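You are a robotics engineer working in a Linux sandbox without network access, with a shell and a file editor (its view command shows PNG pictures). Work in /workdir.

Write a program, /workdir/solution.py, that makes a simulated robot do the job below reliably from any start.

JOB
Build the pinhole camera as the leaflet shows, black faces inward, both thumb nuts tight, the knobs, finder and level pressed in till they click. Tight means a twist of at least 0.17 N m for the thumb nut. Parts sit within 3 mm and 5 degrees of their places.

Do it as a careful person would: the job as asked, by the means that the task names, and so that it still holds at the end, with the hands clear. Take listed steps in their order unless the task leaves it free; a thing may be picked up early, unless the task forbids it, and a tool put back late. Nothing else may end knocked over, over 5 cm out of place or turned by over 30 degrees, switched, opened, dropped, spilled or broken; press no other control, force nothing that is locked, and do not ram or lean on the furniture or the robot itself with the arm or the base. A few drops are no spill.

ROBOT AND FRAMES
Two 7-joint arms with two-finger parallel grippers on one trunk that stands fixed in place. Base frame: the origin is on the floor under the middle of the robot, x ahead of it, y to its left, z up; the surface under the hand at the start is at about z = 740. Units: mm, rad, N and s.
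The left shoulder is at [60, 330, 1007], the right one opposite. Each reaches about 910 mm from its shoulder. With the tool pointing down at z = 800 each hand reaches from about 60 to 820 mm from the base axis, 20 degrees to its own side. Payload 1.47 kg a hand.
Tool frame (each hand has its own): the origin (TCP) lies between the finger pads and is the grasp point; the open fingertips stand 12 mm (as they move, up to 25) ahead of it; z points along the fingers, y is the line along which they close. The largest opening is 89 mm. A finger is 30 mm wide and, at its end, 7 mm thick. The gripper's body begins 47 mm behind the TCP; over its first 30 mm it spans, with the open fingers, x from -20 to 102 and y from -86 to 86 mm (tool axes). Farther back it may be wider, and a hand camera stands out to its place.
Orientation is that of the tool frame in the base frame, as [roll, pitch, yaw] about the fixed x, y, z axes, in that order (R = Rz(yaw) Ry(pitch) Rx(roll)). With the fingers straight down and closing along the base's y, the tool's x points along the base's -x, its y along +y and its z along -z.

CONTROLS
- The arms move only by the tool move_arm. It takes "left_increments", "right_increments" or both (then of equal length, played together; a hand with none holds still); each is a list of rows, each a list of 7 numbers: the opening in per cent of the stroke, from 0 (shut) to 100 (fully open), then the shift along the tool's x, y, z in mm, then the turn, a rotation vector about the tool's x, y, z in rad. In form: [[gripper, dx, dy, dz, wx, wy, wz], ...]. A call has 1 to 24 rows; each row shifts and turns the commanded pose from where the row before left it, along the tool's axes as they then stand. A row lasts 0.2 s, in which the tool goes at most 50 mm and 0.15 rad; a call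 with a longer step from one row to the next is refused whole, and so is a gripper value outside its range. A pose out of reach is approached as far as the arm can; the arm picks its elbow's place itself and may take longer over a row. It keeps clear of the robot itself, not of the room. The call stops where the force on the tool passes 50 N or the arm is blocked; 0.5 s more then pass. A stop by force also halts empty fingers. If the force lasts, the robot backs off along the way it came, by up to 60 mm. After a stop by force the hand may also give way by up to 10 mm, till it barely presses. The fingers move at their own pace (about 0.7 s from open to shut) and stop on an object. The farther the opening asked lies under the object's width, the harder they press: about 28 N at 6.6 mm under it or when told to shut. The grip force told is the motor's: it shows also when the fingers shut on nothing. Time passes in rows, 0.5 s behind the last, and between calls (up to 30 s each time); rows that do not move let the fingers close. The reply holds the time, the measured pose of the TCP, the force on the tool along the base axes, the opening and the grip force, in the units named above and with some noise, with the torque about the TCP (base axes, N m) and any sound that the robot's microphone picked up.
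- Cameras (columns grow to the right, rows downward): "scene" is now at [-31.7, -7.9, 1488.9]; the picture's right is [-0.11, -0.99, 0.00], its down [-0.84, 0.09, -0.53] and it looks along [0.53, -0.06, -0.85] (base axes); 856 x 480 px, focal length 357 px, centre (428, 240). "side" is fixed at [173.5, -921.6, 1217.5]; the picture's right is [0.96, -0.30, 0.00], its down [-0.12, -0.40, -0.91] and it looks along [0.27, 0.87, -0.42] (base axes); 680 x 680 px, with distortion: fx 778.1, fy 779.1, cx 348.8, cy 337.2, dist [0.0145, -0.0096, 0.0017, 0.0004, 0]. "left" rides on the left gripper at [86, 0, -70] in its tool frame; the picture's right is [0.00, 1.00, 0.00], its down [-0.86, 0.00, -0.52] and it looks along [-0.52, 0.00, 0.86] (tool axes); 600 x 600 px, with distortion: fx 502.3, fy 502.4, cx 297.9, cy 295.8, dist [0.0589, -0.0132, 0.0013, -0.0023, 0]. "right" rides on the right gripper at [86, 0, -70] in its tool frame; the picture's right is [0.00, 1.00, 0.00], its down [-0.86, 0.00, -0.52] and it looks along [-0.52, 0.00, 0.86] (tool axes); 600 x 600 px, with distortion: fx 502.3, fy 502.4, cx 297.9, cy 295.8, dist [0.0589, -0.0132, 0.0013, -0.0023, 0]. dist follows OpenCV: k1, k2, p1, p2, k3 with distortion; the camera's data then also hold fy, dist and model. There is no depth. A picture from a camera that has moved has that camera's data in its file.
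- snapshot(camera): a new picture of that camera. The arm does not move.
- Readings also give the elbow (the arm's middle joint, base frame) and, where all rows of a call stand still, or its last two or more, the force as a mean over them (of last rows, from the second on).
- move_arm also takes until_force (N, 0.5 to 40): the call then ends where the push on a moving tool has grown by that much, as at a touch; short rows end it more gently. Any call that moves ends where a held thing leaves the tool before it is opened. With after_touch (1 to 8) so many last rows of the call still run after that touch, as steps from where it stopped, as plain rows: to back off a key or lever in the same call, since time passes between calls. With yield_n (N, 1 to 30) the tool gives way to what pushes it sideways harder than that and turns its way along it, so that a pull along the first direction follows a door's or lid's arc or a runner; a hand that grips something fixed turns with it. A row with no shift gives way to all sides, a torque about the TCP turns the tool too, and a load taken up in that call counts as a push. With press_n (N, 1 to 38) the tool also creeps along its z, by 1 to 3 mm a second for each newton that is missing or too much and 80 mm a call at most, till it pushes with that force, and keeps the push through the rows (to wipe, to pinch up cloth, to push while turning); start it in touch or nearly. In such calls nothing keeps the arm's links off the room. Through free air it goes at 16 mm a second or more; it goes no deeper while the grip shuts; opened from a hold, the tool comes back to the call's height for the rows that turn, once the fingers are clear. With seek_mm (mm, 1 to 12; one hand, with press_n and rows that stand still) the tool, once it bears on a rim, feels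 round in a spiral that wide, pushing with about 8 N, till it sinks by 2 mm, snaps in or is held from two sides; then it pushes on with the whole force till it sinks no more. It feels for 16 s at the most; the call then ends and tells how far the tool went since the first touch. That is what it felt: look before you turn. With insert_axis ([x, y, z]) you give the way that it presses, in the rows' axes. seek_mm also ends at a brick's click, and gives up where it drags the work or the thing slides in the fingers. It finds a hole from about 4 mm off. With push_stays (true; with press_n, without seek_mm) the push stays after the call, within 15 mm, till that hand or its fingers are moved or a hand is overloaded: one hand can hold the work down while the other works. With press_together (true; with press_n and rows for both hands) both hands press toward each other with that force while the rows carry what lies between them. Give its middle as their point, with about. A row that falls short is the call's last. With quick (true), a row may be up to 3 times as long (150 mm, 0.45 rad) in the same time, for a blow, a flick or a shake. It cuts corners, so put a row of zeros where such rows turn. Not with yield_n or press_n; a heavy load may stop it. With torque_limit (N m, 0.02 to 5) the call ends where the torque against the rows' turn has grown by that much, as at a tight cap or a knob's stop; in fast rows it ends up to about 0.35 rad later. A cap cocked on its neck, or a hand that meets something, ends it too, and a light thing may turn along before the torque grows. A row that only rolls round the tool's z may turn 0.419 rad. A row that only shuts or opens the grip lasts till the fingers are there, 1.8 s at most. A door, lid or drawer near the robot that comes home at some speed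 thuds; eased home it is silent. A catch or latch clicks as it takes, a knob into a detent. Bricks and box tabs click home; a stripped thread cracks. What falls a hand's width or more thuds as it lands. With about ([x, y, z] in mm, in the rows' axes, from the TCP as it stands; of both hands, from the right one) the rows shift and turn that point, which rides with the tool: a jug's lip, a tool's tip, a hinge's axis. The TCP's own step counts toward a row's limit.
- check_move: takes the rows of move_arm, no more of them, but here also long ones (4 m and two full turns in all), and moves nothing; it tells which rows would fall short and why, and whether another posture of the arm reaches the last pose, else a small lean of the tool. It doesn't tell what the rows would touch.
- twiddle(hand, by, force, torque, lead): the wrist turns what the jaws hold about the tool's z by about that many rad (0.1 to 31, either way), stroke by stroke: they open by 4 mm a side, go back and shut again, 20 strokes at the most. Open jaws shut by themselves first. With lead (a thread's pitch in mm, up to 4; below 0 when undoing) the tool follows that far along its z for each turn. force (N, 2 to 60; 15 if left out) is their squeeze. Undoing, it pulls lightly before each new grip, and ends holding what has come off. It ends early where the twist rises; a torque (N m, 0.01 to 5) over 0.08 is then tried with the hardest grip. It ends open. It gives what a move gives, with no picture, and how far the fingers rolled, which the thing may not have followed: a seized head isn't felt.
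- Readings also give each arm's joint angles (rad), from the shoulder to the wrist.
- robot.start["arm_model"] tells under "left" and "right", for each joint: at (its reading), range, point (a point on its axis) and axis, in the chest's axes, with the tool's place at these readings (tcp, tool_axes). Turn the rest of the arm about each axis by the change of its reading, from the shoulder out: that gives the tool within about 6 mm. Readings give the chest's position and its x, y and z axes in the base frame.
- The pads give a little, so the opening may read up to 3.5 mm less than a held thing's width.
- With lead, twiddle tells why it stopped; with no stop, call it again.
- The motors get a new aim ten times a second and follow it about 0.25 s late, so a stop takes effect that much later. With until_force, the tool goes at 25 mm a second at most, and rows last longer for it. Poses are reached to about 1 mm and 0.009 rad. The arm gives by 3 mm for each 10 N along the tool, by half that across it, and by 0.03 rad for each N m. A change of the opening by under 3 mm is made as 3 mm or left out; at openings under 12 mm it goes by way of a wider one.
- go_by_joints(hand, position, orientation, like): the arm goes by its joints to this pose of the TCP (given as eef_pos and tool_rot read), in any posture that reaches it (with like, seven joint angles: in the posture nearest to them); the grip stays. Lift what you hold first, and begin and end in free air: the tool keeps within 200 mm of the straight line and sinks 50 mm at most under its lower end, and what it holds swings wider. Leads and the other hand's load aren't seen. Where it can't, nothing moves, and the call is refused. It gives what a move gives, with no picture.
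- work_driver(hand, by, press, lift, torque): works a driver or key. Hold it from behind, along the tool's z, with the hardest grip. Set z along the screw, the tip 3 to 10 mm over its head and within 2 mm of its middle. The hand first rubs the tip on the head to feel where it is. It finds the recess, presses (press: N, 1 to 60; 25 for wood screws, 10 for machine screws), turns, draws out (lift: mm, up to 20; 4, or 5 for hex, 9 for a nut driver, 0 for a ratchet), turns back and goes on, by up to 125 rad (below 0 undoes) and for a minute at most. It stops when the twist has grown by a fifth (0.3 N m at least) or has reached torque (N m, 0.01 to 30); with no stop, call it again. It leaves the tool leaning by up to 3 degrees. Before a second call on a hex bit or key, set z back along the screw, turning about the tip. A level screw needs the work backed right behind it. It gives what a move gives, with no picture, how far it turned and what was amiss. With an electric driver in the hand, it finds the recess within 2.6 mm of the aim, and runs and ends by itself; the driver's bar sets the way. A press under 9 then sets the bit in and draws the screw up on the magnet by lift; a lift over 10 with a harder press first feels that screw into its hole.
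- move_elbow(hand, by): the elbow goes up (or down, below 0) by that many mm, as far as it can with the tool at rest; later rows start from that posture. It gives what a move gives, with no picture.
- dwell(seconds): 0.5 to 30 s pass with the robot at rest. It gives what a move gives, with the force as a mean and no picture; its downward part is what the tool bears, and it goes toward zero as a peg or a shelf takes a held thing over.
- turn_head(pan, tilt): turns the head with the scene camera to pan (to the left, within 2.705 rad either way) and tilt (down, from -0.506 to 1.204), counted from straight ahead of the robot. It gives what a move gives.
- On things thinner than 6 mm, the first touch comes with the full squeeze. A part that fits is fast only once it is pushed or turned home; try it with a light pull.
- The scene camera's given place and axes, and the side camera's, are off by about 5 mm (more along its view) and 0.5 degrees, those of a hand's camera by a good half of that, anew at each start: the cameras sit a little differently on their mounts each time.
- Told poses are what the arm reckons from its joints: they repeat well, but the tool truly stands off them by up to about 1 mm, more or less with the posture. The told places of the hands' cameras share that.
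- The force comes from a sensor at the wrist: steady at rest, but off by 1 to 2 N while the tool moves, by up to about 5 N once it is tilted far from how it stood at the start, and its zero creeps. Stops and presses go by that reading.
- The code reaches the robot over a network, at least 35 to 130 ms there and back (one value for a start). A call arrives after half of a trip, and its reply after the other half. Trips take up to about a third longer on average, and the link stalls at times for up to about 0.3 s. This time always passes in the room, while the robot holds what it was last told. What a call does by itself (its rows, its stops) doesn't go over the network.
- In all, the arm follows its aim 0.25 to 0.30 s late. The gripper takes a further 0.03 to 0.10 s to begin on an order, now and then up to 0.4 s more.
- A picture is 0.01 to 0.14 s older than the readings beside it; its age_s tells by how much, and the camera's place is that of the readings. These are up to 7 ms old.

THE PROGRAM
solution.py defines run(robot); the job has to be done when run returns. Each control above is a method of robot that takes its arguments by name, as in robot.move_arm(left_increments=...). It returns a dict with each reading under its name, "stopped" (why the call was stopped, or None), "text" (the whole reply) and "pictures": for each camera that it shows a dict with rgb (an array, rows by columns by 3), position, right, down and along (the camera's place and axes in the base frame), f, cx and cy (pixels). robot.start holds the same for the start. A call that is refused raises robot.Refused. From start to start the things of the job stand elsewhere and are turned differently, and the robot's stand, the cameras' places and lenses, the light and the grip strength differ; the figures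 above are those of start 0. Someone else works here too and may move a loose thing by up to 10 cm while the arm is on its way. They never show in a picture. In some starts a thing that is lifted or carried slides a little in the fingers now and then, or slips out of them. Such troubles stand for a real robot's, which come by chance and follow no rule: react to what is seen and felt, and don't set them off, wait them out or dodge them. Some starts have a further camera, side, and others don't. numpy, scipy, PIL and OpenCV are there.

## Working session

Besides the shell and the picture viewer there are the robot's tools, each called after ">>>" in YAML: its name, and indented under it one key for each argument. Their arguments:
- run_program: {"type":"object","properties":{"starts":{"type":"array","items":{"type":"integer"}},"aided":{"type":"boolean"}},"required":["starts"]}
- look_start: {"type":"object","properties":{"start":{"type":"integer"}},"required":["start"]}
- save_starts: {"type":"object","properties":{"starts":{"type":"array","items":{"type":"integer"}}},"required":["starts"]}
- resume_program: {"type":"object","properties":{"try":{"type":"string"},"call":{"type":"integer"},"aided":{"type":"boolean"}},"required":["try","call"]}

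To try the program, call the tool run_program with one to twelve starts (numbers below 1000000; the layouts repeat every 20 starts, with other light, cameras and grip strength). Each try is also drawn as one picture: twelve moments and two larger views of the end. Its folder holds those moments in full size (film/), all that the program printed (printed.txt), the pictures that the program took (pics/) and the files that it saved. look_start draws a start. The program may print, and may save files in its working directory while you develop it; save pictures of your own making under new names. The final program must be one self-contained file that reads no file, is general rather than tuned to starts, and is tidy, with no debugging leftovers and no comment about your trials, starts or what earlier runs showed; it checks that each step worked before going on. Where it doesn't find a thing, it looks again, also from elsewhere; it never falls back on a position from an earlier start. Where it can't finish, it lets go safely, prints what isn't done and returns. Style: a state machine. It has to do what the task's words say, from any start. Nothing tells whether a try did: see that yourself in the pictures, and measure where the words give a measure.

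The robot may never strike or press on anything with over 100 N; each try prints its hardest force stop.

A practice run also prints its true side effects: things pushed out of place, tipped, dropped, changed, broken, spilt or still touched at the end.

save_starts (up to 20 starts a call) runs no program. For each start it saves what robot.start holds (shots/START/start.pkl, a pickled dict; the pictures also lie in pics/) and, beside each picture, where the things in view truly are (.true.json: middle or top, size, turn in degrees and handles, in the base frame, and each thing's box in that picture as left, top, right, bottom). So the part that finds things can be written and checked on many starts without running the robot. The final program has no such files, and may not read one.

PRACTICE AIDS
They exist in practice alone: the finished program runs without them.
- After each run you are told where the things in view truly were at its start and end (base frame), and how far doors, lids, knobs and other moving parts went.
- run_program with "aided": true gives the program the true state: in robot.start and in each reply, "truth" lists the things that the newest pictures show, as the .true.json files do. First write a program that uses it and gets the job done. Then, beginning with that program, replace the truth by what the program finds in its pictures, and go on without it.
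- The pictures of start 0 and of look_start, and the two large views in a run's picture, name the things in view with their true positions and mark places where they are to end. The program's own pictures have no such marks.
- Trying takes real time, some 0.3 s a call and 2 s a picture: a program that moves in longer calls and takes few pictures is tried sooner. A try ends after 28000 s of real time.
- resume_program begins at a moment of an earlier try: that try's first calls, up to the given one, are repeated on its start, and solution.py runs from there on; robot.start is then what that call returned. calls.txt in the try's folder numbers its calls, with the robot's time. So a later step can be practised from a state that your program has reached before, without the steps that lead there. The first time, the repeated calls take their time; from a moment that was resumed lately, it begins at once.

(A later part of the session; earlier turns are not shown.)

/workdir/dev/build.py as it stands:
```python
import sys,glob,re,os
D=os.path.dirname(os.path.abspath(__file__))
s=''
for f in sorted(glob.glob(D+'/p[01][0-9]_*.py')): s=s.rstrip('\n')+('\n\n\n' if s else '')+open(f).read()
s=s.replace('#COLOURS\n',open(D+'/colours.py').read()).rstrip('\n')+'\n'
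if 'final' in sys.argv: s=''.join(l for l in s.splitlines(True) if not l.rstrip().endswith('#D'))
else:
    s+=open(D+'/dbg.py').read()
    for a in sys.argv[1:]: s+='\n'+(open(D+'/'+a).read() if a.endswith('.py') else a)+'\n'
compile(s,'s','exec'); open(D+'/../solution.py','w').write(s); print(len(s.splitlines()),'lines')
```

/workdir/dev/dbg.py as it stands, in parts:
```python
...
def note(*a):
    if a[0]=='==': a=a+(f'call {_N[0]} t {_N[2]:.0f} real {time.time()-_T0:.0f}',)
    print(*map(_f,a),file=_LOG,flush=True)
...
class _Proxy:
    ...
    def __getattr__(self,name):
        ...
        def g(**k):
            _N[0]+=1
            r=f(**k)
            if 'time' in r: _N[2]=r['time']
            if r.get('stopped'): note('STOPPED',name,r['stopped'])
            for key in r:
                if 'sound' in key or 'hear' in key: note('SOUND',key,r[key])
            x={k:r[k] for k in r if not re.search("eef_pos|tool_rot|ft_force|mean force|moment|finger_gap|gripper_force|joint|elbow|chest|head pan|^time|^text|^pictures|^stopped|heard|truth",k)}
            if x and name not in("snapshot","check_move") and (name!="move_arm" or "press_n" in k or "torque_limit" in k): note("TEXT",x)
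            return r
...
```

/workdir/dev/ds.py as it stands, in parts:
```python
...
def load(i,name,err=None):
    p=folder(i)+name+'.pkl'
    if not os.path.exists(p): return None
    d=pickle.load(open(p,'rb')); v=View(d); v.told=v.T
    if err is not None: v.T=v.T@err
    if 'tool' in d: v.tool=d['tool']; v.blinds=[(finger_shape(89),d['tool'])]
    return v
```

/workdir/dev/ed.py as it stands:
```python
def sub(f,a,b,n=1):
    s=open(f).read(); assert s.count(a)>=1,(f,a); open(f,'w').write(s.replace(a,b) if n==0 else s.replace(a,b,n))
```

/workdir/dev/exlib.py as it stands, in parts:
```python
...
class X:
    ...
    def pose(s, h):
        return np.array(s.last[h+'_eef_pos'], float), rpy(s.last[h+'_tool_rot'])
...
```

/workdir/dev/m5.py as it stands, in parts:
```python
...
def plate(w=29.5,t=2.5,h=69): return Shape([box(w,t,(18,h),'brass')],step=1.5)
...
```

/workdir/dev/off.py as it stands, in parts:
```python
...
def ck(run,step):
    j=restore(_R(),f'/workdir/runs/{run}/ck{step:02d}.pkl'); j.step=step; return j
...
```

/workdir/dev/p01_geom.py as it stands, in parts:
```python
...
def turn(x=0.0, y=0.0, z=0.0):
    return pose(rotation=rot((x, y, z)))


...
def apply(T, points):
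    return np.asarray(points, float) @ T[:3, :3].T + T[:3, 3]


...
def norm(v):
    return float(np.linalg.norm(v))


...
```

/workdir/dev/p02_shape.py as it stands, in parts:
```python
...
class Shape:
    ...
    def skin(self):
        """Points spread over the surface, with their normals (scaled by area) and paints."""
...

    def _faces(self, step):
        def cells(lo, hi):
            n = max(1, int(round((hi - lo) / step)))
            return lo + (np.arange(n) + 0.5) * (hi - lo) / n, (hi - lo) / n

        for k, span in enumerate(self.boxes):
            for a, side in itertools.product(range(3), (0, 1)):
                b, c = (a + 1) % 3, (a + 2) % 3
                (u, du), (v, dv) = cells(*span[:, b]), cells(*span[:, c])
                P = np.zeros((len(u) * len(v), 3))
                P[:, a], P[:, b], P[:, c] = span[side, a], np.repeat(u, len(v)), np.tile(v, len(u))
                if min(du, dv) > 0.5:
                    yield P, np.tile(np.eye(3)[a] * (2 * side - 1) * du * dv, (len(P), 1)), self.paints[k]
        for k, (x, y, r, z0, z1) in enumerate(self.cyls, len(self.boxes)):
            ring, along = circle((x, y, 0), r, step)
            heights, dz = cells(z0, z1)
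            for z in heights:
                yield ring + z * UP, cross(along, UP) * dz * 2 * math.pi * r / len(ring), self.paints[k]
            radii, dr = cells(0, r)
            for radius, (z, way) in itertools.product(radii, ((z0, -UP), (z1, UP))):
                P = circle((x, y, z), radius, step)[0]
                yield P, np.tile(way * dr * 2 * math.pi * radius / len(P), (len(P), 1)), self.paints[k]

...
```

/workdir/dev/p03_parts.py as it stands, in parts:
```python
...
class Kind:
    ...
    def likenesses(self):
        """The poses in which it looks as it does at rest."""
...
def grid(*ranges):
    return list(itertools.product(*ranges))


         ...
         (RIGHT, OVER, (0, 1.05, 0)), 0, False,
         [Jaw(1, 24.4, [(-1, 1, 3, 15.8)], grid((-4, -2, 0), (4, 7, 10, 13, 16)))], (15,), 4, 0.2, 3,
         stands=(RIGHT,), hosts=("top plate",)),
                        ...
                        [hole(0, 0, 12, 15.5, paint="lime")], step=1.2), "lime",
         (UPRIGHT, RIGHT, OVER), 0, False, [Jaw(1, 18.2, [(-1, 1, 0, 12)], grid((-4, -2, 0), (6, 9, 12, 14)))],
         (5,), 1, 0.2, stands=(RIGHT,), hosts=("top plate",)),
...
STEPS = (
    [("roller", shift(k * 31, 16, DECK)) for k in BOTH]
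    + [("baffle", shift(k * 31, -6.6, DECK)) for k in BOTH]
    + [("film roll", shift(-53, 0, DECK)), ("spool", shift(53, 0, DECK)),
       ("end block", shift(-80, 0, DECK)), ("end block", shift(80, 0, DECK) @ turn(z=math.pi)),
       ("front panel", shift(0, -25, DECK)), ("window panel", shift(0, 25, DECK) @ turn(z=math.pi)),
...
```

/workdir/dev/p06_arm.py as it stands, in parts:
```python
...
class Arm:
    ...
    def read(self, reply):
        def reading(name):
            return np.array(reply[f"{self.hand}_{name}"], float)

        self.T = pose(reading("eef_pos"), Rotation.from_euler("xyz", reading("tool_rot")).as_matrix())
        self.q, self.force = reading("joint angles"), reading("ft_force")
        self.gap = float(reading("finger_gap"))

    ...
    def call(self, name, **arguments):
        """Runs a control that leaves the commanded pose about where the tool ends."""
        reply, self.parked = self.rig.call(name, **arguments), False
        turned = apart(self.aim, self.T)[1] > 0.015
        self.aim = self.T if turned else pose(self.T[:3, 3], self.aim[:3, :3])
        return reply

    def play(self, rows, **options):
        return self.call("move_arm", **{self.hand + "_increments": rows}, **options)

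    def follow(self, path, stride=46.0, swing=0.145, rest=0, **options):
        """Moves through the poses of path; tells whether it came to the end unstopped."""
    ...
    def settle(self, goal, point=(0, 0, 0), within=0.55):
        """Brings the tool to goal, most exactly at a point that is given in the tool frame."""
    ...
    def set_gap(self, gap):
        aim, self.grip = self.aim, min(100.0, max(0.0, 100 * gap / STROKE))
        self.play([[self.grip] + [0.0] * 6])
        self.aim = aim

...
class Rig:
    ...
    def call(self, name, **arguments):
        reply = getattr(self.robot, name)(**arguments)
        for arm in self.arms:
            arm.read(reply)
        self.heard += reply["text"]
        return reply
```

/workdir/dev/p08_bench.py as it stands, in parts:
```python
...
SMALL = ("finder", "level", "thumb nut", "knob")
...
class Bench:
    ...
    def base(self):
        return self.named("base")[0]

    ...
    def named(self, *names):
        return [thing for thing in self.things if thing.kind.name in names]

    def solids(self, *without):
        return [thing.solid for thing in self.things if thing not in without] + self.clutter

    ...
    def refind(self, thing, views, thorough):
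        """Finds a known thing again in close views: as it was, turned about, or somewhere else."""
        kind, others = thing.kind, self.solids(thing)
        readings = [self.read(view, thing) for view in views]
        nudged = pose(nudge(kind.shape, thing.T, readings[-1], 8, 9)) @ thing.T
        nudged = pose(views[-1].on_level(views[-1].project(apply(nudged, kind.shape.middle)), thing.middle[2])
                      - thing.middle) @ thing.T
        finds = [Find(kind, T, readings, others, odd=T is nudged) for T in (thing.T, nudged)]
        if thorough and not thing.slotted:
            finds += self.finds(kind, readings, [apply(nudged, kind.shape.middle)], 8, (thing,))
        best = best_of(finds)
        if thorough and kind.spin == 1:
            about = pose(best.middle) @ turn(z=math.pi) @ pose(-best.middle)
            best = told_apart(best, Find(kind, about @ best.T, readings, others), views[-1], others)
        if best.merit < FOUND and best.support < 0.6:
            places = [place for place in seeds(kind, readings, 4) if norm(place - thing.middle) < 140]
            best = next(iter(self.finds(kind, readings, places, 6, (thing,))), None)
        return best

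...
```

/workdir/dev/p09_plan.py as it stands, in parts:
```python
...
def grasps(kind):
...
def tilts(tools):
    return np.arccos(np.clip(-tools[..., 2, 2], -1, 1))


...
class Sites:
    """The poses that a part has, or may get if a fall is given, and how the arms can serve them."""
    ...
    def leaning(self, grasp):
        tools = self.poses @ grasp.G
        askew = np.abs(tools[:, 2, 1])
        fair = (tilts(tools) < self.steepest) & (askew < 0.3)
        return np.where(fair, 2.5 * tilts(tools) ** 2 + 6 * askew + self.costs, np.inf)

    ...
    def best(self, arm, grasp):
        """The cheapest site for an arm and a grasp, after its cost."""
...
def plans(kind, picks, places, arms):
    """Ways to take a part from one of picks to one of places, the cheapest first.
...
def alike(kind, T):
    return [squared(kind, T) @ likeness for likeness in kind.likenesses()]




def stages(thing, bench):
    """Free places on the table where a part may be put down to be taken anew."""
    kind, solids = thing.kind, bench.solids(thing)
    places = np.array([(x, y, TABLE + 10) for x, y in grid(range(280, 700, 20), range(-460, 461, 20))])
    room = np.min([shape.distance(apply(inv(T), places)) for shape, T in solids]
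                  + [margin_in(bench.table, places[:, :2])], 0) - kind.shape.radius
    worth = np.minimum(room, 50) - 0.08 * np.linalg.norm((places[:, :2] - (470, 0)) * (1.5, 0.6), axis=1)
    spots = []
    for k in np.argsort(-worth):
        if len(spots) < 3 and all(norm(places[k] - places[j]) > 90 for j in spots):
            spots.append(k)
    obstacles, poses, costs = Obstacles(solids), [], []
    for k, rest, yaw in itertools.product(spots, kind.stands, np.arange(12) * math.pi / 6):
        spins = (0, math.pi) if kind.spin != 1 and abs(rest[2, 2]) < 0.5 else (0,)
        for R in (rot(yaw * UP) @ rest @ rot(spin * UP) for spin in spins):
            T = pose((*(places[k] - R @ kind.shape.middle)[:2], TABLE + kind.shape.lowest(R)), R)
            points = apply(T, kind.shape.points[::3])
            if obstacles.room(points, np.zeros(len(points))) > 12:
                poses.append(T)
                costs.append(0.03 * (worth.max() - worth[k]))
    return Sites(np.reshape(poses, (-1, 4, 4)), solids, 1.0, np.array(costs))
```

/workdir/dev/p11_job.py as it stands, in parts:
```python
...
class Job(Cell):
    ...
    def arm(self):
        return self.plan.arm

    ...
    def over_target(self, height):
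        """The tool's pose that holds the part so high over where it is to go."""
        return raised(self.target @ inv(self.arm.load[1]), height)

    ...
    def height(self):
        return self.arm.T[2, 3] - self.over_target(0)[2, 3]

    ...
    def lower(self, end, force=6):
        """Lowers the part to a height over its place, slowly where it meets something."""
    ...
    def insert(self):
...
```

```bash
cd /workdir/dev; cat p11_job.py
```

```text
# ---------------------------------------------------------------- the job as a state machine

CLICKS = ("knob", "level", "finder")
EASY, TRIES = 6.5, 14


def next_aim(tried):
    """The likeliest offset of a hole that was missed at the offsets tried (tool's x, y)."""
    cells = np.array(grid(np.arange(-4, 4.1, 0.25), np.arange(-3, 3.1, 0.25)))
    belief = (1 + ((cells / (1.0, 0.6)) ** 2).sum(1)) ** -2
    for miss in tried:
        belief *= 1 - 0.92 * np.exp(-(((cells - miss) / 0.6) ** 2).sum(1) ** 2)
    near = np.linalg.norm(cells[:, None] - cells, axis=2) < 0.55
    return cells[(near @ belief).argmax()]


class Job(Cell):
    """Each state is a method that does its work and returns the next state."""

    def __init__(self, robot):
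        super().__init__(robot)
        self.overview, self.head = [], None
        self.step = self.thing = self.plan = self.seat = self.target = None
        self.staging, self.tried = False, []
        self.troubles = self.stagings = 0

    @property
    def arm(self):
        return self.plan.arm

    @property
    def kind(self):
        return KINDS[STEPS[self.step][0]]

    def run(self, state):
        while state:
            note("==", state.__name__)  #D
            try:
                state = state()
            except Trouble as trouble:
                print("Trouble:", trouble)
                note("TROUBLE", trouble)  #D
                state = None

    def survey(self):
        """Pictures of the whole table, and a first look for the base."""
        order = sorted(self.arms, key=lambda arm: -arm.side * arm.T[1, 3])
        self.overview = []
        for arm in order:
            self.park(arm)
            self.overview.append((arm, arm.look()))
        for arm in order:
            if self.travel(arm, arm.viewpoint((490, arm.side * 120, TABLE), 540, -arm.side * 0.2)):
                self.overview.append((arm, arm.look()))
            self.park(arm)
        self.head = self.head_view()
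        self.bench.survey([view for _, view in self.overview], self.head, ("leaflet", "tray", "rack", "base"))
        if self.bench.missing("base"):
            raise Trouble("the base isn't found")
        return self.set_up

    def set_up(self):
        """Calibrates both hands on the base and reads the table with them."""
        for arm in self.arms:
            self.calibrate(arm)
        for arm, view in self.overview:
            view.T = view.tool @ arm.mount
        self.bench.things = [self.bench.base]
        self.bench.survey([view for _, view in self.overview], self.head, ("leaflet", "tray", "rack") + LOOSE)
        self.surveyed = True
        note([(t.kind.name, t.middle) for t in self.bench.things if not t.slotted])  #D
        return self.choose

    def choose(self):
        """Takes up the leaflet's next step, with the nearest part for it."""
        todo = [step for step in range(len(STEPS)) if step not in self.bench.built]
        if not todo:
            return self.finish
        if todo[0] != self.step:
            self.step, self.troubles, self.stagings = todo[0], 0, 0
            checkpoint(self)  #D
        seat = (self.bench.base.T @ STEPS[self.step][1])[:3, 3]
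        things = self.bench.named(self.kind.name)
        if not things:
            return self.search
        self.thing = min(things, key=lambda thing: norm(thing.middle - seat))
        return self.make_plan if self.thing.slotted and self.kind.spin != 1 else self.inspect

    def search(self):
        """Looks over the table, patch by patch, for a part whose place isn't known."""
        for x, y in grid((400, 620), (0, 300, -300)):
            arm = min(self.arms, key=lambda arm: 150 * arm.parked - arm.side * y)
            view = self.view_of(arm, np.array([x, y, TABLE]), 380, (0.1, 0.3), 0)
            if view:
                self.bench.seek(self.kind.name, [self.bench.read(view)])
                if self.bench.named(self.kind.name):
                    return self.choose
        raise Trouble(f"no {self.kind.name} is found")

    def inspect(self):
        """A close look at the part, to tell how it lies."""
        thing = self.thing
        for arm in sorted(self.arms, key=lambda arm: 150 * arm.parked - arm.side * thing.middle[1]):
            view = self.view_of(arm, thing.middle, 190 + thing.kind.shape.radius, without=(thing,))
            if view:
                find = self.bench.refind(thing, [view], True)
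                show("inspect", view, find, thing)  #D
                if find:
                    thing.T = find.T
                    return self.make_plan
        self.bench.things.remove(thing)
        return self.choose

    def make_plan(self):
        """Chooses hand and grasp: straight to the seat, or else by way of the table."""
        kind, bench = self.kind, self.bench
        solids, seat = bench.solids(self.thing), bench.base.T @ STEPS[self.step][1]
        picks = Sites(alike(kind, self.thing.T), solids)
        seats = Sites([seat @ likeness for likeness in kind.likenesses()], solids, kind.fall,
                      steepest=0.04 if kind.name == "thumb nut" else STEEPEST)
        costs = {arm: 0.4 * arm.parked for arm in self.arms}
        direct = next(filter(self.within_reach, itertools.islice(plans(kind, picks, seats, costs), 12)), None)
        plan, limit = direct, direct.cost - 2.5 if direct else np.inf
        if self.stagings < 3 and (direct is None or direct.cost > EASY):
            sites, onward = stages(self.thing, bench), {}
            for first in itertools.islice(plans(kind, picks, sites, costs), 30):
                key = first.place.part.tobytes()
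                if key not in onward and len(onward) < 5:
                    onward[key] = next(plans(kind, Sites(alike(kind, first.place.part), solids), seats, costs), None)
                if onward.get(key) and onward[key].cost < limit and self.within_reach(first):
                    plan = first
                    break
        if plan is None:
            raise Trouble(f"no way to take the {kind.name}")
        self.plan, self.staging, self.target = plan, plan is not direct, plan.place.part
        self.seat = inv(bench.base.T) @ plan.place.part
        note("plan", kind.name, "STAGE" * self.staging, plan.arm.hand, plan.cost, "tip", apply(plan.grasp.G, (0, 0, tip_at(plan.grasp.width))), "tilts", tilts(plan.pick.tool) * 57.3, tilts(plan.place.tool) * 57.3, "gap", plan.pick.gap, "early", plan.place.early)  #D
        return self.approach

    def within_reach(self, plan):
        """Asks the robot whether the arm can go through a plan."""
        arm, path = plan.arm, []
        here, q = arm.aim, arm.q
        for site in (plan.pick, plan.place):
            above = raised(site.tool, 90)
            leg, q = swing(arm.chain, here, q, above)
            if not leg:
                return False
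            path, here = path + leg[2:-1:2] + [above, site.tool, above], above
        self.make_room(arm)
        return len(path) < 24 and arm.reaches(path[:-1])

    def approach(self):
        """Goes to the part with the fingers just wide enough, and looks at it once more."""
        arm, pick, thing = self.arm, self.plan.pick, self.thing
        arm.grip = 100 * pick.gap / STROKE
        if not self.travel(arm, pick.tool @ shift(z=-BACK_OFF)):
            raise Trouble("no way to the part")
        view = arm.look()
        find = self.bench.refind(thing, [view], False)
        show("approach", view, find, thing)  #D
        if not find:
            raise Trouble("the part is gone")
        found = spun_like(self.kind, find.T, thing.T)
        change, thing.T = found @ inv(thing.T), found
        far, angle = apart(change @ pick.part, pick.part)
        if far > 6 or angle > 0.15:
            return self.make_plan
        pick.part, pick.tool = change @ pick.part, change @ pick.tool
        return self.grip

    def grip(self):
        arm, pick, grasp = self.arm, self.plan.pick, self.plan.grasp
        arm.follow(backed(pick.tool, BACK_OFF - 5))
        if not arm.follow([pick.tool], until_force=8):
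            raise Trouble("the fingers met something")
        arm.settle(pick.tool, (0, 0, 15))
        arm.set_gap(0)
        note("gap", arm.gap, grasp.width, arm.force)  #D
        if not -4.5 < arm.gap - grasp.width < 1.5:
            raise Trouble("the grip missed")
        miss = inv(arm.T) @ pick.tool
        arm.load = self.kind.shape, pose(miss[:3, 3] * (1, 0, 1), rot(rotvec(miss) * (0, 1, 0))) @ inv(grasp.G)
        self.bench.things.remove(self.thing)
        arm.follow([cleared(arm.aim, arm.balls(), self.obstacles())], stride=16)
        return self.carry

    def over_target(self, height):
        """The tool's pose that holds the part so high over where it is to go."""
        return raised(self.target @ inv(self.arm.load[1]), height)

    def foot(self):
        """The middle of the held part's lower end in the tool frame."""
        shape = self.kind.shape
        return apply(inv(self.over_target(0)), self.target[:3, 3] - shape.lowest(self.target[:3, :3]) * UP)

    def height(self):
        return self.arm.T[2, 3] - self.over_target(0)[2, 3]

    def offset(self):
        """How far the part's foot is from over its place, across and along the jaws."""
        return self.sideways() @ (apply(self.arm.T, self.foot()) - apply(self.over_target(0), self.foot()))

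    def sideways(self):
        across = unit(self.arm.T[:3, 1] * (1, 1, 0))
        return np.array([cross(across, UP), across])

    def sight(self, loose=False):
        """Measures the part in the fingers and the camera under it in one picture."""
        arm = self.arm
        view = arm.look()
        self.measure_load(arm, view, loose)
        held = [(arm.load[0], view.tool @ arm.load[1])]
        if not self.staging:
            self.locate_base(view, held)
            self.target = self.locate_host(view, self.kind.hosts, held) @ self.seat
        show("sight", view, held + [self.bench.base.solid])  #D

    def carry(self):
        if not self.travel(self.arm, cleared(self.over_target(0), self.arm.balls(), self.obstacles())):
            raise Trouble("no way to the camera")
        self.sight(True)
        return self.set_down if self.staging else self.align

    def set_down(self):
        """Stands the part on the table, to be taken again in another way."""
        arm = self.arm
        arm.follow([self.over_target(self.height()), self.over_target(14)], stride=20)
        arm.settle(self.over_target(14), within=3)
        self.lower(-5, 3)
        self.thing, self.stagings = Thing(self.kind, self.target), self.stagings + 1
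        self.let_go()
        self.bench.things.append(self.thing)
        return self.inspect

    def align(self):
        arm, hover = self.arm, self.kind.entry[0] + 4
        arm.follow([self.over_target(self.height()), self.over_target(min(self.height(), hover + 10))], stride=20)
        arm.follow([self.over_target(hover)], rest=1, until_force=5)
        for _ in range(3):
            self.sight()
            goal = self.over_target(hover)
            far = apart(goal, arm.T)[0]
            arm.settle(goal, self.foot())
            if far < 2.5:
                break
        self.tried = []
        note("aligned", self.offset(), rotvec(inv(self.target) @ arm.T @ arm.load[1]) * 57.3)  #D
        return self.insert

    def lower(self, end, force=6):
        """Lowers the part to a height over its place, slowly where it meets something."""
        arm, path = self.arm, []
        start = height = self.height()
        while height > end:
            slow = any(-2 < height - mark < 5 for mark in (*self.kind.entry, 0))
            height = max(height - (1.4 if slow else 4), end)
            path.append(raised(arm.aim, height - start))
        if path:
            arm.follow(path, until_force=force)
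        note("lowered", self.height(), self.offset(), arm.force)  #D
        return self.height()

    def insert(self):
        early = self.plan.place.early
        height = self.lower(early or -2)
        if self.kind.name == "thumb nut":
            return self.tighten
        if self.kind.name in CLICKS:
            return self.unjam if height > self.kind.entry[0] - 1.2 else self.release
        return self.unjam if height > max(early + 1.5, 4) else self.release

    def unjam(self):
        """Lifts a part that has met a rim and tries again, with a new look or a little aside."""
        arm, height = self.arm, self.height()
        if len(self.tried) == TRIES:
            raise Trouble(f"the {self.kind.name} sticks {height:.1f} mm over its seat")
        mark = min(self.kind.entry, key=lambda mark: abs(mark - height))
        if 1 < abs(mark - height) < 5:
            arm.load, height = (arm.load[0], inv(arm.T) @ raised(arm.T @ arm.load[1], mark - height)), mark
        touched = arm.T
        arm.follow([raised(arm.aim, 3)], rest=1)
        if len(self.tried) % 4 == 0:
            self.sight()
        self.tried.append(self.offset() + self.sideways() @ (apply(touched, self.foot()) - apply(arm.T, self.foot())))
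        aside = next_aim(self.tried)
        arm.settle(pose(aside @ self.sideways()) @ self.over_target(height + 3), self.foot())
        note("retry", len(self.tried), "missed", self.tried[-1], "aim", aside)  #D
        return self.insert

    def tighten(self):
        arm = self.arm
        for _ in range(4):
            reply = arm.call("twiddle", hand=arm.hand, by=20.0, force=20, torque=0.22, lead=1.0)
            note("twiddled", arm.T[2, 3] - self.over_target(0)[2, 3], arm.gap)  #D
            self.locate_base(arm.look(), [])
            if reply["stopped"]:
                break
        return self.release

    def let_go(self):
        arm = self.arm
        arm.load = None
        arm.set_gap(self.plan.place.gap)
        arm.follow(backed(arm.aim, 30), stride=10)
        arm.grip = max(arm.grip, 60)
        arm.follow([raised(arm.aim, 25)], rest=1)

    def release(self):
        self.let_go()
        return self.press if self.kind.name in CLICKS else self.verify

    def press(self):
        """Presses the part home with the shut fingertips."""
        arm, shape = self.arm, self.kind.shape
        place = self.target[:3, 3] + (shape.hi[2] + tip_at(0)) * UP
        tools = [pose(place, self.bench.base.T[:3, :3] @ rot(k * math.pi / 4 * UP) @ DOWN) for k in range(8)]
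        Q, costs = arm.chain.solve(tools, arm.q)
        obstacles = Obstacles(self.bench.solids())
        costs += 0.3 * np.abs(Q[:, 6] - arm.q[6]) - [room_for([tool], 0, obstacles, 3.0) for tool in tools]
        tool, arm.grip = tools[costs.argmin()], 0.0
        self.bench.things.append(Thing(self.kind, raised(self.target, self.kind.entry[0])))
        moved = self.travel(arm, raised(tool, 22))
        self.bench.things.pop()
        if not moved:
            raise Trouble(f"no way to press the {self.kind.name}")
        arm.follow([raised(tool, lift) for lift in (16, 12, 9, 6, 4, 2, 0, -1)], until_force=5)
        note("touch", arm.T[2, 3] - tool[2, 3])  #D
        arm.play([[0.0] * 7] * 8, press_n=30)
        note("pressed", arm.T[2, 3] - tool[2, 3], arm.force)  #D
        arm.follow([raised(tool, 25)], stride=10)
        arm.grip = 60
        arm.follow([raised(tool, 55)], rest=1)
        return self.verify

    def verify(self):
        view, shape = self.arm.look(), self.kind.shape
        self.locate_base(view, [(shape, self.target)])
        seat = self.bench.base.T @ self.seat
        T, share, count = fit(shape, seat, [view], (0.7, 0.7, 3, 0.02, 0.02, 0.02), about=seat[:3, 3],
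                              others=[self.bench.base.solid], reaches=COARSE[1:])
        note("verify", (inv(seat) @ T)[:3, 3], rotvec(inv(seat) @ T) * 57.3, share, count)  #D
        show("verify", view, [(shape, T), self.bench.base.solid])  #D
        self.bench.build(self.step)
        return self.choose

    def finish(self):
        for arm in self.arms:
            self.park(arm)


def run(robot):
    job = Job(robot)
    job.run(job.survey)
```

```bash
cd /workdir/dev; cat off.py pv.py lg.sh st.sh ed.py; ls /workdir/runs; ls /workdir/runs/017_start3 | head -120 | tr '\n' ' '; tail -32 /workdir/runs/017_start3/log.txt | cut -c1-220
```

```text
# offline access to a checkpoint:  from off import *; job=ck('013_start3',2)
import os,sys
os.chdir('/tmp'); sys.path.insert(0,'/workdir/dev')
os.system('python /workdir/dev/build.py >/dev/null') if '-b' in sys.argv else None
exec(compile(open('/workdir/solution.py').read(),'/workdir/solution.py','exec'))
np.set_printoptions(precision=2,suppress=True,linewidth=160)
def note(*a): print(*map(_f,a))
class _R:
    start=None; Refused=KeyError
    def check_move(self,**k): return {}
def ck(run,step):
    j=restore(_R(),f'/workdir/runs/{run}/ck{step:02d}.pkl'); j.step=step; return j
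def checkpoint(j): pass
# usage: pv.py rundir n1 n2 ... [-s scale] [-raw]: overlay montage of saved views -> ../v/a.png
from lib0 import *
import sys,glob
def getv(run,n):
    p=glob.glob(f'{D}/../runs/{run}/v{int(n):03d}_*.pkl')[0]
    d,items=pickle.load(open(p,'rb')); v=View.__new__(View); v.__dict__.update(d); v.rgb=cv2.imdecode(d['rgb'],1)[...,::-1].copy()
    if d['gap']: v.blinds=[(finger_shape(round(d['gap'])),v.tool)]
    return v,[(Shape(*a),T) for a,T in items],os.path.basename(p)[:-4]
if __name__=='__main__':
    a=sys.argv[1:]; raw='-raw' in a; full='-full' in a; a=[x for x in a if x[0]!='-']; ims=[]; run=None
    for x in a:
        if 'start' in x: run=x; continue
        v,items,name=getv(run,x); sh,T=items[0]; c=apply(T,sh.middle); u=np.clip(v.project(c),60,540); r=int(max(60,min(300,1.35*sh.radius*502/norm(c-v.eye))))
        if full: u=np.array([300,300]); r=300
        x0,y0=[int(np.clip(q-r,0,600-2*r)) for q in u]; S=480 if len(a)<=7 else 360
        im=overlay(v,[] if raw else items,(x0,y0,x0+2*r,y0+2*r),S/(2*r)); cv2.putText(im,run[-7:]+' '+name,(2,12),0,.45,(255,255,0)); ims.append(im)
    mont(ims,min(len(ims),3 if len(ims)<=6 else 4),'../v/a.png')
#!/bin/bash
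# lg.sh rundir [from-step]: compact log
awk -v s="${2:-0}" '/^CHECKPOINT/{on=($3>=s)} on||/TROUBLE|CRASH|Error/' /workdir/runs/$1/log.txt | grep -v '^== ' | sed 's/^STOPPED move_arm stopped in row.*changed by as much.*/stop/; s/^pic v0*\([0-9]*\).*/#\1/; s/^CHECKPOINT/\nCK/' | cut -c1-${3:-230} | tr '\n' '|' | sed 's/||/\n/g'; echo
#!/bin/bash
# per-step retries and verify supports
for r in "$@"; do echo -n "$r: "; awk '/^CHECKPOINT/{if(n!="")printf "%s%s r%d %s| ",n,s,r,v; n=substr($4,1,4); r=0; v=""; s=""} /^retry/{r++} /^plan.*STAGE/{s=s"S"} /^verify/{v=$(NF-1)} /^TROUBLE|^CRASH/{s=s"!"} END{printf "%s%s r%d %s\n",n,s,r,v}' /workdir/runs/$r/log.txt; done
def sub(f,a,b,n=1):
    s=open(f).read(); assert s.count(a)>=1,(f,a); open(f,'w').write(s.replace(a,b) if n==0 else s.replace(a,b,n))
002_start1
003_start0
004_start0
004_start1
005_start0
005_start4
006_start0
008_start0
009_start0
010_start1
011_start20
011_start21
011_start22
011_start23
011_start24
011_start25
011_start26
011_start27
011_start28
011_start29
011_start30
011_start31
012_start32
012_start33
012_start34
012_start35
012_start36
012_start37
012_start38
012_start39
013_start0
013_start3
013_start5
014_start0
014_start3
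014_start5
015_start0
015_start5
016_start0
016_start3
016_start5
017_start0
017_start1
017_start3
017_start5
calls.txt ck00.pkl ck01.pkl ck02.pkl ck03.pkl ck04.pkl ck05.pkl ck06.pkl ck07.pkl ck08.pkl ck09.pkl ck10.pkl ck11.pkl ck12.pkl ck13.pkl ck14.pkl film film.png log.txt pics printed.txt solution.py v001_approach.pkl v002_sight.pkl v003_sight.pkl v004_verify.pkl v005_approach.pkl v006_sight.pkl v007_sight.pkl v008_verify.pkl v009_approach.pkl v010_sight.pkl v011_sight.pkl v012_verify.pkl v013_approach.pkl v014_sight.pkl v015_sight.pkl v016_verify.pkl v017_inspect.pkl v018_approach.pkl v019_sight.pkl v020_sight.pkl v021_verify.pkl v022_approach.pkl v023_sight.pkl v024_sight.pkl v025_verify.pkl v026_inspect.pkl v027_approach.pkl v028_sight.pkl v029_sight.pkl v030_verify.pkl v031_inspect.pkl v032_approach.pkl v033_sight.pkl v034_sight.pkl v035_verify.pkl v036_inspect.pkl v037_approach.pkl v038_sight.pkl v039_sight.pkl v040_verify.pkl v041_inspect.pkl v042_approach.pkl v043_sight.pkl v044_sight.pkl v045_verify.pkl v046_approach.pkl v047_sight.pkl v048_sight.pkl v049_verify.pkl v050_inspect.pkl v051_approach.pkl v052_sight.pkl v053_sight.pkl v054_verify.pkl v055_inspect.pkl v056_approach.pkl v057_sight.pkl v058_sight.pkl v059_verify.pkl v060_inspect.pkl v061_approach.pkl v062_sight.pkl v063_sight.pkl v064_verify.pkl v065_inspect.pkl == align call 396 t 547 real 878
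load [0.0 0.0 0.0] [0.0 -0.1 -0.0] 0.73 115
base [-0.1 0.3 0.0] 0.06 0.60
pic v063_sight
aligned [0.4 -0.1] [0.2 0.0 -0.2]
== insert call 401 t 552 real 887
STOPPED move_arm stopped in row 7 (right hand): the force on the tool changed by as much as was asked; the commanded pose now lies on the row's line, as far along as the tool got
lowered 5.49 [-0.0 -0.1] [0.0 -0.6 0.7]
== tighten call 402 t 554 real 893
TEXT time: 616.5 / left_eef_pos: [442.7, 390.1, 1173.8] / left_tool_rot: [-3.138, -0.543, -0.002] / left_ft_force: [-0.3, -0.4, -0.1] / left_mean force: [-0.37, -0.56, -0.1] / left_moment: [0.04, -0.04, 0.07] / left_fing
twiddled 2.99 37.60
base [0.6 0.1 0.0] -0.09 0.55
TEXT time: 685.9 / left_eef_pos: [442.7, 390.1, 1173.8] / left_tool_rot: [-3.138, -0.543, -0.002] / left_ft_force: [-0.1, -0.7, 0.1] / left_mean force: [-0.11, -0.68, 0.0] / left_moment: [0.09, -0.02, 0.09] / left_finger
twiddled -0.01 37.60
base [-0.9 -0.2 0.0] -0.76 0.59
STOPPED twiddle the twist at the wrist rose to the torque asked for
TEXT time: 722.6 / left_eef_pos: [442.7, 390.1, 1173.8] / left_tool_rot: [-3.138, -0.543, -0.002] / left_ft_force: [-0.2, -0.5, 0.0] / left_mean force: [-0.28, -0.74, -0.02] / left_moment: [0.08, -0.02, 0.09] / left_fing
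twiddled 1.19 36.40
base [0.0 -0.1 -0.0] -0.50 0.08
== release call 408 t 723 real 1256
== verify call 411 t 727 real 1260
base [0.7 0.1 -0.0] -0.41 0.10
base moved [16.3 -17.6 0.0] 0.65
verify [0.1 -0.4 -0.4] [0.3 -0.4 0.0] 0.81 170
pic v064_verify
== choose call 412 t 727 real 1262
CHECKPOINT step 14 knob call 412
== inspect call 412 t 727 real 1262
inspect knob moved [-7.9 2.5 8.3] 112.95 zz -1.00 merit 1.48 0.87 0.60 -0.54
pic v065_inspect
== make_plan call 415 t 731 real 1268
TROUBLE no way to take the knob
```

View /workdir/start0/pics/000_scene.png

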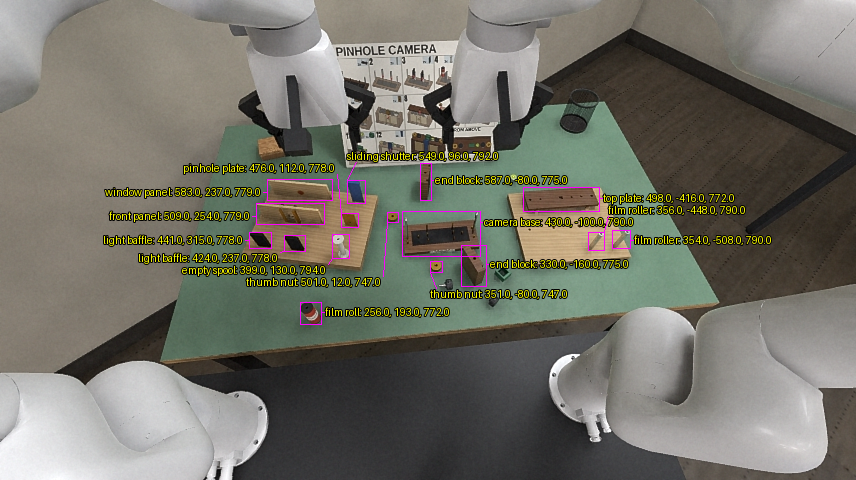

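```bash
cd /workdir/dev; export OMP_NUM_THREADS=1; python build.py; cat > /tmp/k1.py <<'E'
import sys; sys.path.insert(0,'/workdir/dev')
from off import *
import time
j=ck('017_start3',14); b=j.bench
d,items=pickle.load(open('/workdir/runs/017_start3/v065_inspect.pkl','rb'))
T=items[0][1]; print(T)
th=min(b.named('knob'),key=lambda t:norm(t.middle-T[:3,3])); th.T=T; j.thing=th
kind=th.kind; solids=b.solids(th)
print([(t.kind.name,t.middle) for t in b.things])
picks=Sites(alike(kind,T),solids); sites=stages(th,b); print(len(sites.poses))
gs=grasps(kind); print(len(gs))
import collections
cnt=collections.Counter()
for g in gs:
    a=np.isfinite(picks.leaning(g).min()); c=np.isfinite(sites.leaning(g).min())
    if a and c:
        r=[(picks.best(arm,g)[0],sites.best(arm,g)[0]) for arm in j.arms]
        cnt[round(g.family[1]*57.3),bool(np.isfinite(r[1][0])),bool(np.isfinite(r[1][1]))]+=1
print(cnt)
costs={arm:0 for arm in j.arms}
t=time.time()
seat=b.base.T@STEPS[14][1]
seats = Sites([seat @ likeness for likeness in kind.likenesses()], solids, kind.fall)
for p in itertools.islice(plans(kind,picks,sites,costs),6):
    print(p.arm.hand,p.cost,p.place.part[:3,3],p.place.part[:3,2],tilts(p.pick.tool)*57.3,tilts(p.place.tool)*57.3,time.time()-t)
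    o=next(plans(kind, Sites(alike(kind, p.place.part), solids), seats, costs), None); print('  ',o and (o.cost,tilts(o.pick.tool)*57.3,tilts(o.place.tool)*57.3))
E
python /tmp/k1.py; python pv.py 017_start3 65 017_start5 65
```

```text
2201 lines
[[   1.      0.05   -0.    723.1 ]
 [   0.05   -1.      0.   -197.7 ]
 [  -0.     -0.     -1.    755.8 ]
 [   0.      0.      0.      1.  ]]
[('base', array([508.38, -49.88, 793.  ])), ('leaflet', array([859.25,  47.36, 871.65])), ('tray', array([ 556.02, -275.03,  749.  ])), ('rack', array([554.77, 289.19, 751.  ])), ('shutter', array([634.84, 194.26, 792.  ])), ('finder', array([ 696.96, -240.04,  749.21])), ('level', array([ 438.79, -232.96,  748.51])), ('knob', array([ 415.38, -441.02,  752.16])), ('knob', array([ 723.1, -197.7,  755.4]))]
72
1588
Counter({(135, False, False): 130, (150, False, False): 125, (120, False, False): 100, (120, False, True): 74, (135, False, True): 32, (150, False, True): 21})
```

View /workdir/v/a.png

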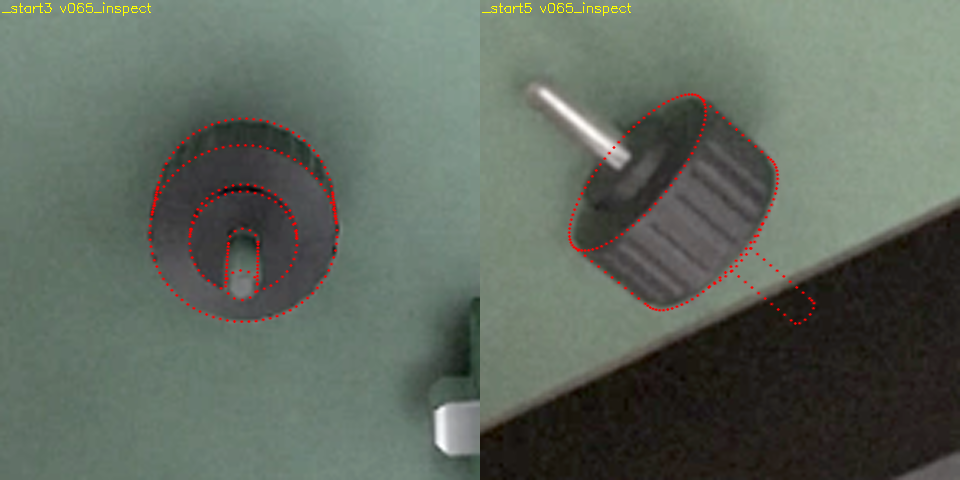

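```bash
cd /workdir/dev; export OMP_NUM_THREADS=1; cat > /tmp/e.py <<'E'
import sys; sys.path.insert(0,'/workdir/dev')
from ed import sub
sub('p03_parts.py','grid((-4, -2, 0), (4, 7, 10, 13, 16))','grid((-4, -2, 0, 3, 6), (4, 7, 10, 13, 16))')
sub('p03_parts.py','grid((-4, -2, 0), (6, 9, 12, 14))','grid((-4, -2, 0, 3, 6), (0, 3, 6, 9, 12, 14))')
sub('p02_shape.py','''    def _faces(self, step):''','''    @property
    def centroid(self):
        return np.average(self.skin[0], 0, np.linalg.norm(self.skin[1], axis=1))

    def _faces(self, step):''')
sub('p08_bench.py','''        if thorough and kind.spin == 1:
            about = pose(best.middle) @ turn(z=math.pi) @ pose(-best.middle)
''','''        if thorough and (kind.spin == 1 or abs(best.T[2, 2]) < 0.9 and not kind.ends_alike):
            centre = apply(best.T, kind.shape.centroid)
            about = pose(centre) @ turn(z=math.pi) @ pose(-centre)
''')
sub('p06_arm.py','''        self.gap = float(reading("finger_gap"))''','''        self.gap, self.twist = float(reading("finger_gap")), float(reading("moment")[2])''')
sub('p06_arm.py','self.heard += reply["text"]','self.heard += str(reply.get("heard", ""))')
sub('p11_job.py','''        if self.kind.name == "thumb nut":
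            return self.tighten
''','''        if self.kind.name == "thumb nut":
            return self.unjam if height > 6.8 else self.run_down
''')
a=open('p11_job.py').read(); i=a.index('    def tighten'); j=a.index('    def let_go')
open('p11_job.py','w').write(a[:i]+'''    def run_down(self):
        """Spins the nut down its post till it meets the top plate."""
        arm = self.arm
        for _ in range(4):
            reply = arm.call("twiddle", hand=arm.hand, by=20.0, force=15, torque=0.06, lead=0.8)
            note("twiddled", self.height(), arm.gap, arm.q[6])  #D
            if reply["stopped"]:
                break
        return self.tighten

    def tighten(self):
        """Turns the nut tight while bearing down on it, so that the camera stays where it is."""
        arm = self.arm
        arm.settle(pose(self.over_target(0.5)[:3, 3], arm.aim[:3, :3]))
        arm.follow([arm.aim @ turn(z=-0.8)], swing=0.4)
        arm.set_gap(0)
        note("gripped", self.height(), arm.gap, arm.force, arm.twist, arm.q[6])  #D
        arm.play([[0.0] * 7] * 5, press_n=15, push_stays=True)
        note("bearing", self.height(), arm.gap, arm.force, arm.twist, arm.q[6])  #D
        zero = arm.twist
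        for _ in range(30):
            arm.play([[0.0] * 6 + [0.03]] + [[0.0] * 7] * 2, press_n=15, push_stays=True)
            note("turned", self.height(), arm.gap, arm.force, arm.twist, arm.q[6])  #D
            if arm.twist - zero > 0.24:
                break
        return self.release

'''+a[j:])
sub('dbg.py','''(name!="move_arm" or "press_n" in k or "torque_limit" in k)''','''(name!="move_arm" or "seek_mm" in k or "torque_limit" in k)''')
E
python /tmp/e.py; python build.py; python /tmp/k1.py | tail -14; python build.py "RESUME='/workdir/runs/017_start5/ck12.pkl'"
```

```text
2223 lines
[[   1.      0.05   -0.    723.1 ]
 [   0.05   -1.      0.   -197.7 ]
 [  -0.     -0.     -1.    755.8 ]
 [   0.      0.      0.      1.  ]]
[('base', array([508.38, -49.88, 793.  ])), ('leaflet', array([859.25,  47.36, 871.65])), ('tray', array([ 556.02, -275.03,  749.  ])), ('rack', array([554.77, 289.19, 751.  ])), ('shutter', array([634.84, 194.26, 792.  ])), ('finder', array([ 696.96, -240.04,  749.21])), ('level', array([ 438.79, -232.96,  748.51])), ('knob', array([ 415.38, -441.02,  752.16])), ('knob', array([ 723.1, -197.7,  755.4]))]
72
2526
Counter({(135, False, False): 224, (150, False, False): 213, (120, False, False): 166, (120, False, True): 76, (135, False, True): 32, (150, False, True): 21, (150, True, False): 10, (135, True, False): 2})
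2225 lines
```

```bash
cd /workdir/dev; export OMP_NUM_THREADS=1; cat > /tmp/e.py <<'E'
import sys; sys.path.insert(0,'/workdir/dev')
from ed import sub
sub('p09_plan.py','solids, 1.0, np.array(costs))','solids, 5.0 if kind.name in SMALL else 1.0, np.array(costs))')
sub('p09_plan.py','\n\n\n\n\ndef stages','\n\n\ndef stages')
sub('p11_job.py','self.lower(-5, 3)','self.lower(self.plan.place.early or -5, 3)')
E
python /tmp/e.py; python build.py; python /tmp/k1.py | tail -13; python build.py "RESUME='/workdir/runs/017_start5/ck12.pkl'"
```

```text
2221 lines
[[   1.      0.05   -0.    723.1 ]
 [   0.05   -1.      0.   -197.7 ]
 [  -0.     -0.     -1.    755.8 ]
 [   0.      0.      0.      1.  ]]
[('base', array([508.38, -49.88, 793.  ])), ('leaflet', array([859.25,  47.36, 871.65])), ('tray', array([ 556.02, -275.03,  749.  ])), ('rack', array([554.77, 289.19, 751.  ])), ('shutter', array([634.84, 194.26, 792.  ])), ('finder', array([ 696.96, -240.04,  749.21])), ('level', array([ 438.79, -232.96,  748.51])), ('knob', array([ 415.38, -441.02,  752.16])), ('knob', array([ 723.1, -197.7,  755.4]))]
72
2526
Counter({(135, False, False): 178, (150, False, False): 178, (120, False, True): 124, (120, False, False): 118, (135, False, True): 78, (150, False, True): 56, (150, True, False): 8, (135, True, False): 2, (150, True, True): 2})
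right 9.227710409792758 [ 380.2  -160.35  752.2 ] [-0.5   0.87  0.  ] 30.13411139385873 60.004419683565054 0.18838930130004883
   (np.float64(8.739425479429858), np.float64(30.002209841782527), np.float64(60.00441968356504))
right 9.977073262525964 [ 380.2  -160.35  752.2 ] [-0.5   0.87  0.  ] 30.13411139385873 60.004419683565054 2.186424970626831
   (np.float64(8.739425479429858), np.float64(30.002209841782527), np.float64(60.00441968356504))
2223 lines
```

>>> resume_program:
  try: "017_start5"
  call: 330

```text
start 5: the program ran to its end; ended at 967 s after 176 calls; force stops 0; side effects: none; picture: runs/018_start5/film.png
truly, at the start (base frame, mm): camera base middle [426.0, 107.0, 790.0], turned -100.0 degrees; end block middle [597.0, 249.0, 775.0], turned 34.0 degrees; light baffle middle [292.0, 460.0, 778.0], turned 7.0 degrees; film roller middle [455.0, -175.0, 790.0], turned -89.0 degrees; end block middle [534.0, 119.0, 775.0], turned -97.0 degrees; light baffle middle [301.0, 381.0, 778.0], turned 7.0 degrees; film roller middle [457.0, -235.0, 790.0], turned -89.0 degrees; film roll middle [612.0, 73.0, 772.0], turned 7.0 degrees; empty spool middle [314.0, 272.0, 794.0], turned -83.0 degrees; front panel middle [377.0, 425.0, 779.0], turned -83.0 degrees; window panel middle [451.0, 434.0, 779.0], turned -83.0 degrees; pinhole plate middle [393.0, 281.0, 778.0], turned -83.0 degrees; sliding shutter middle [467.0, 290.0, 792.0], turned -83.0 degrees; top plate middle [597.0, -136.0, 772.0], turned -89.0 degrees; thumb nut middle [297.0, -149.0, 747.0], turned -148.0 degrees; thumb nut middle [319.0, -319.0, 747.0], turned 85.0 degrees
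truly, at the end (base frame, mm): camera base middle [425.0, 110.0, 790.0], turned -102.0 degrees; end block middle [408.0, 31.0, 789.0], turned -102.0 degrees; light baffle middle [412.0, 81.0, 788.0], turned -102.0 degrees; film roller middle [447.0, 137.0, 786.0], turned -57.0 degrees; end block middle [442.0, 188.0, 789.0], turned 78.0 degrees; light baffle middle [425.0, 141.0, 788.0], turned 77.0 degrees; film roller middle [434.0, 76.0, 786.0], turned -58.0 degrees; film roll middle [436.0, 162.0, 786.0], turned 77.0 degrees; empty spool middle [413.0, 58.0, 786.0], turned -121.0 degrees; front panel middle [401.0, 115.0, 789.0], turned -102.0 degrees; window panel middle [449.0, 104.0, 789.0], turned 78.0 degrees; pinhole plate middle [405.0, 114.0, 788.0], turned -102.0 degrees; sliding shutter middle [467.0, 290.0, 792.0], turned -83.0 degrees; top plate middle [424.0, 110.0, 828.0], turned -102.0 degrees; thumb nut middle [442.0, 188.0, 839.0], turned -159.0 degrees; thumb nut middle [408.0, 31.0, 839.0], turned 109.0 degrees
Trouble: no way to the part
```

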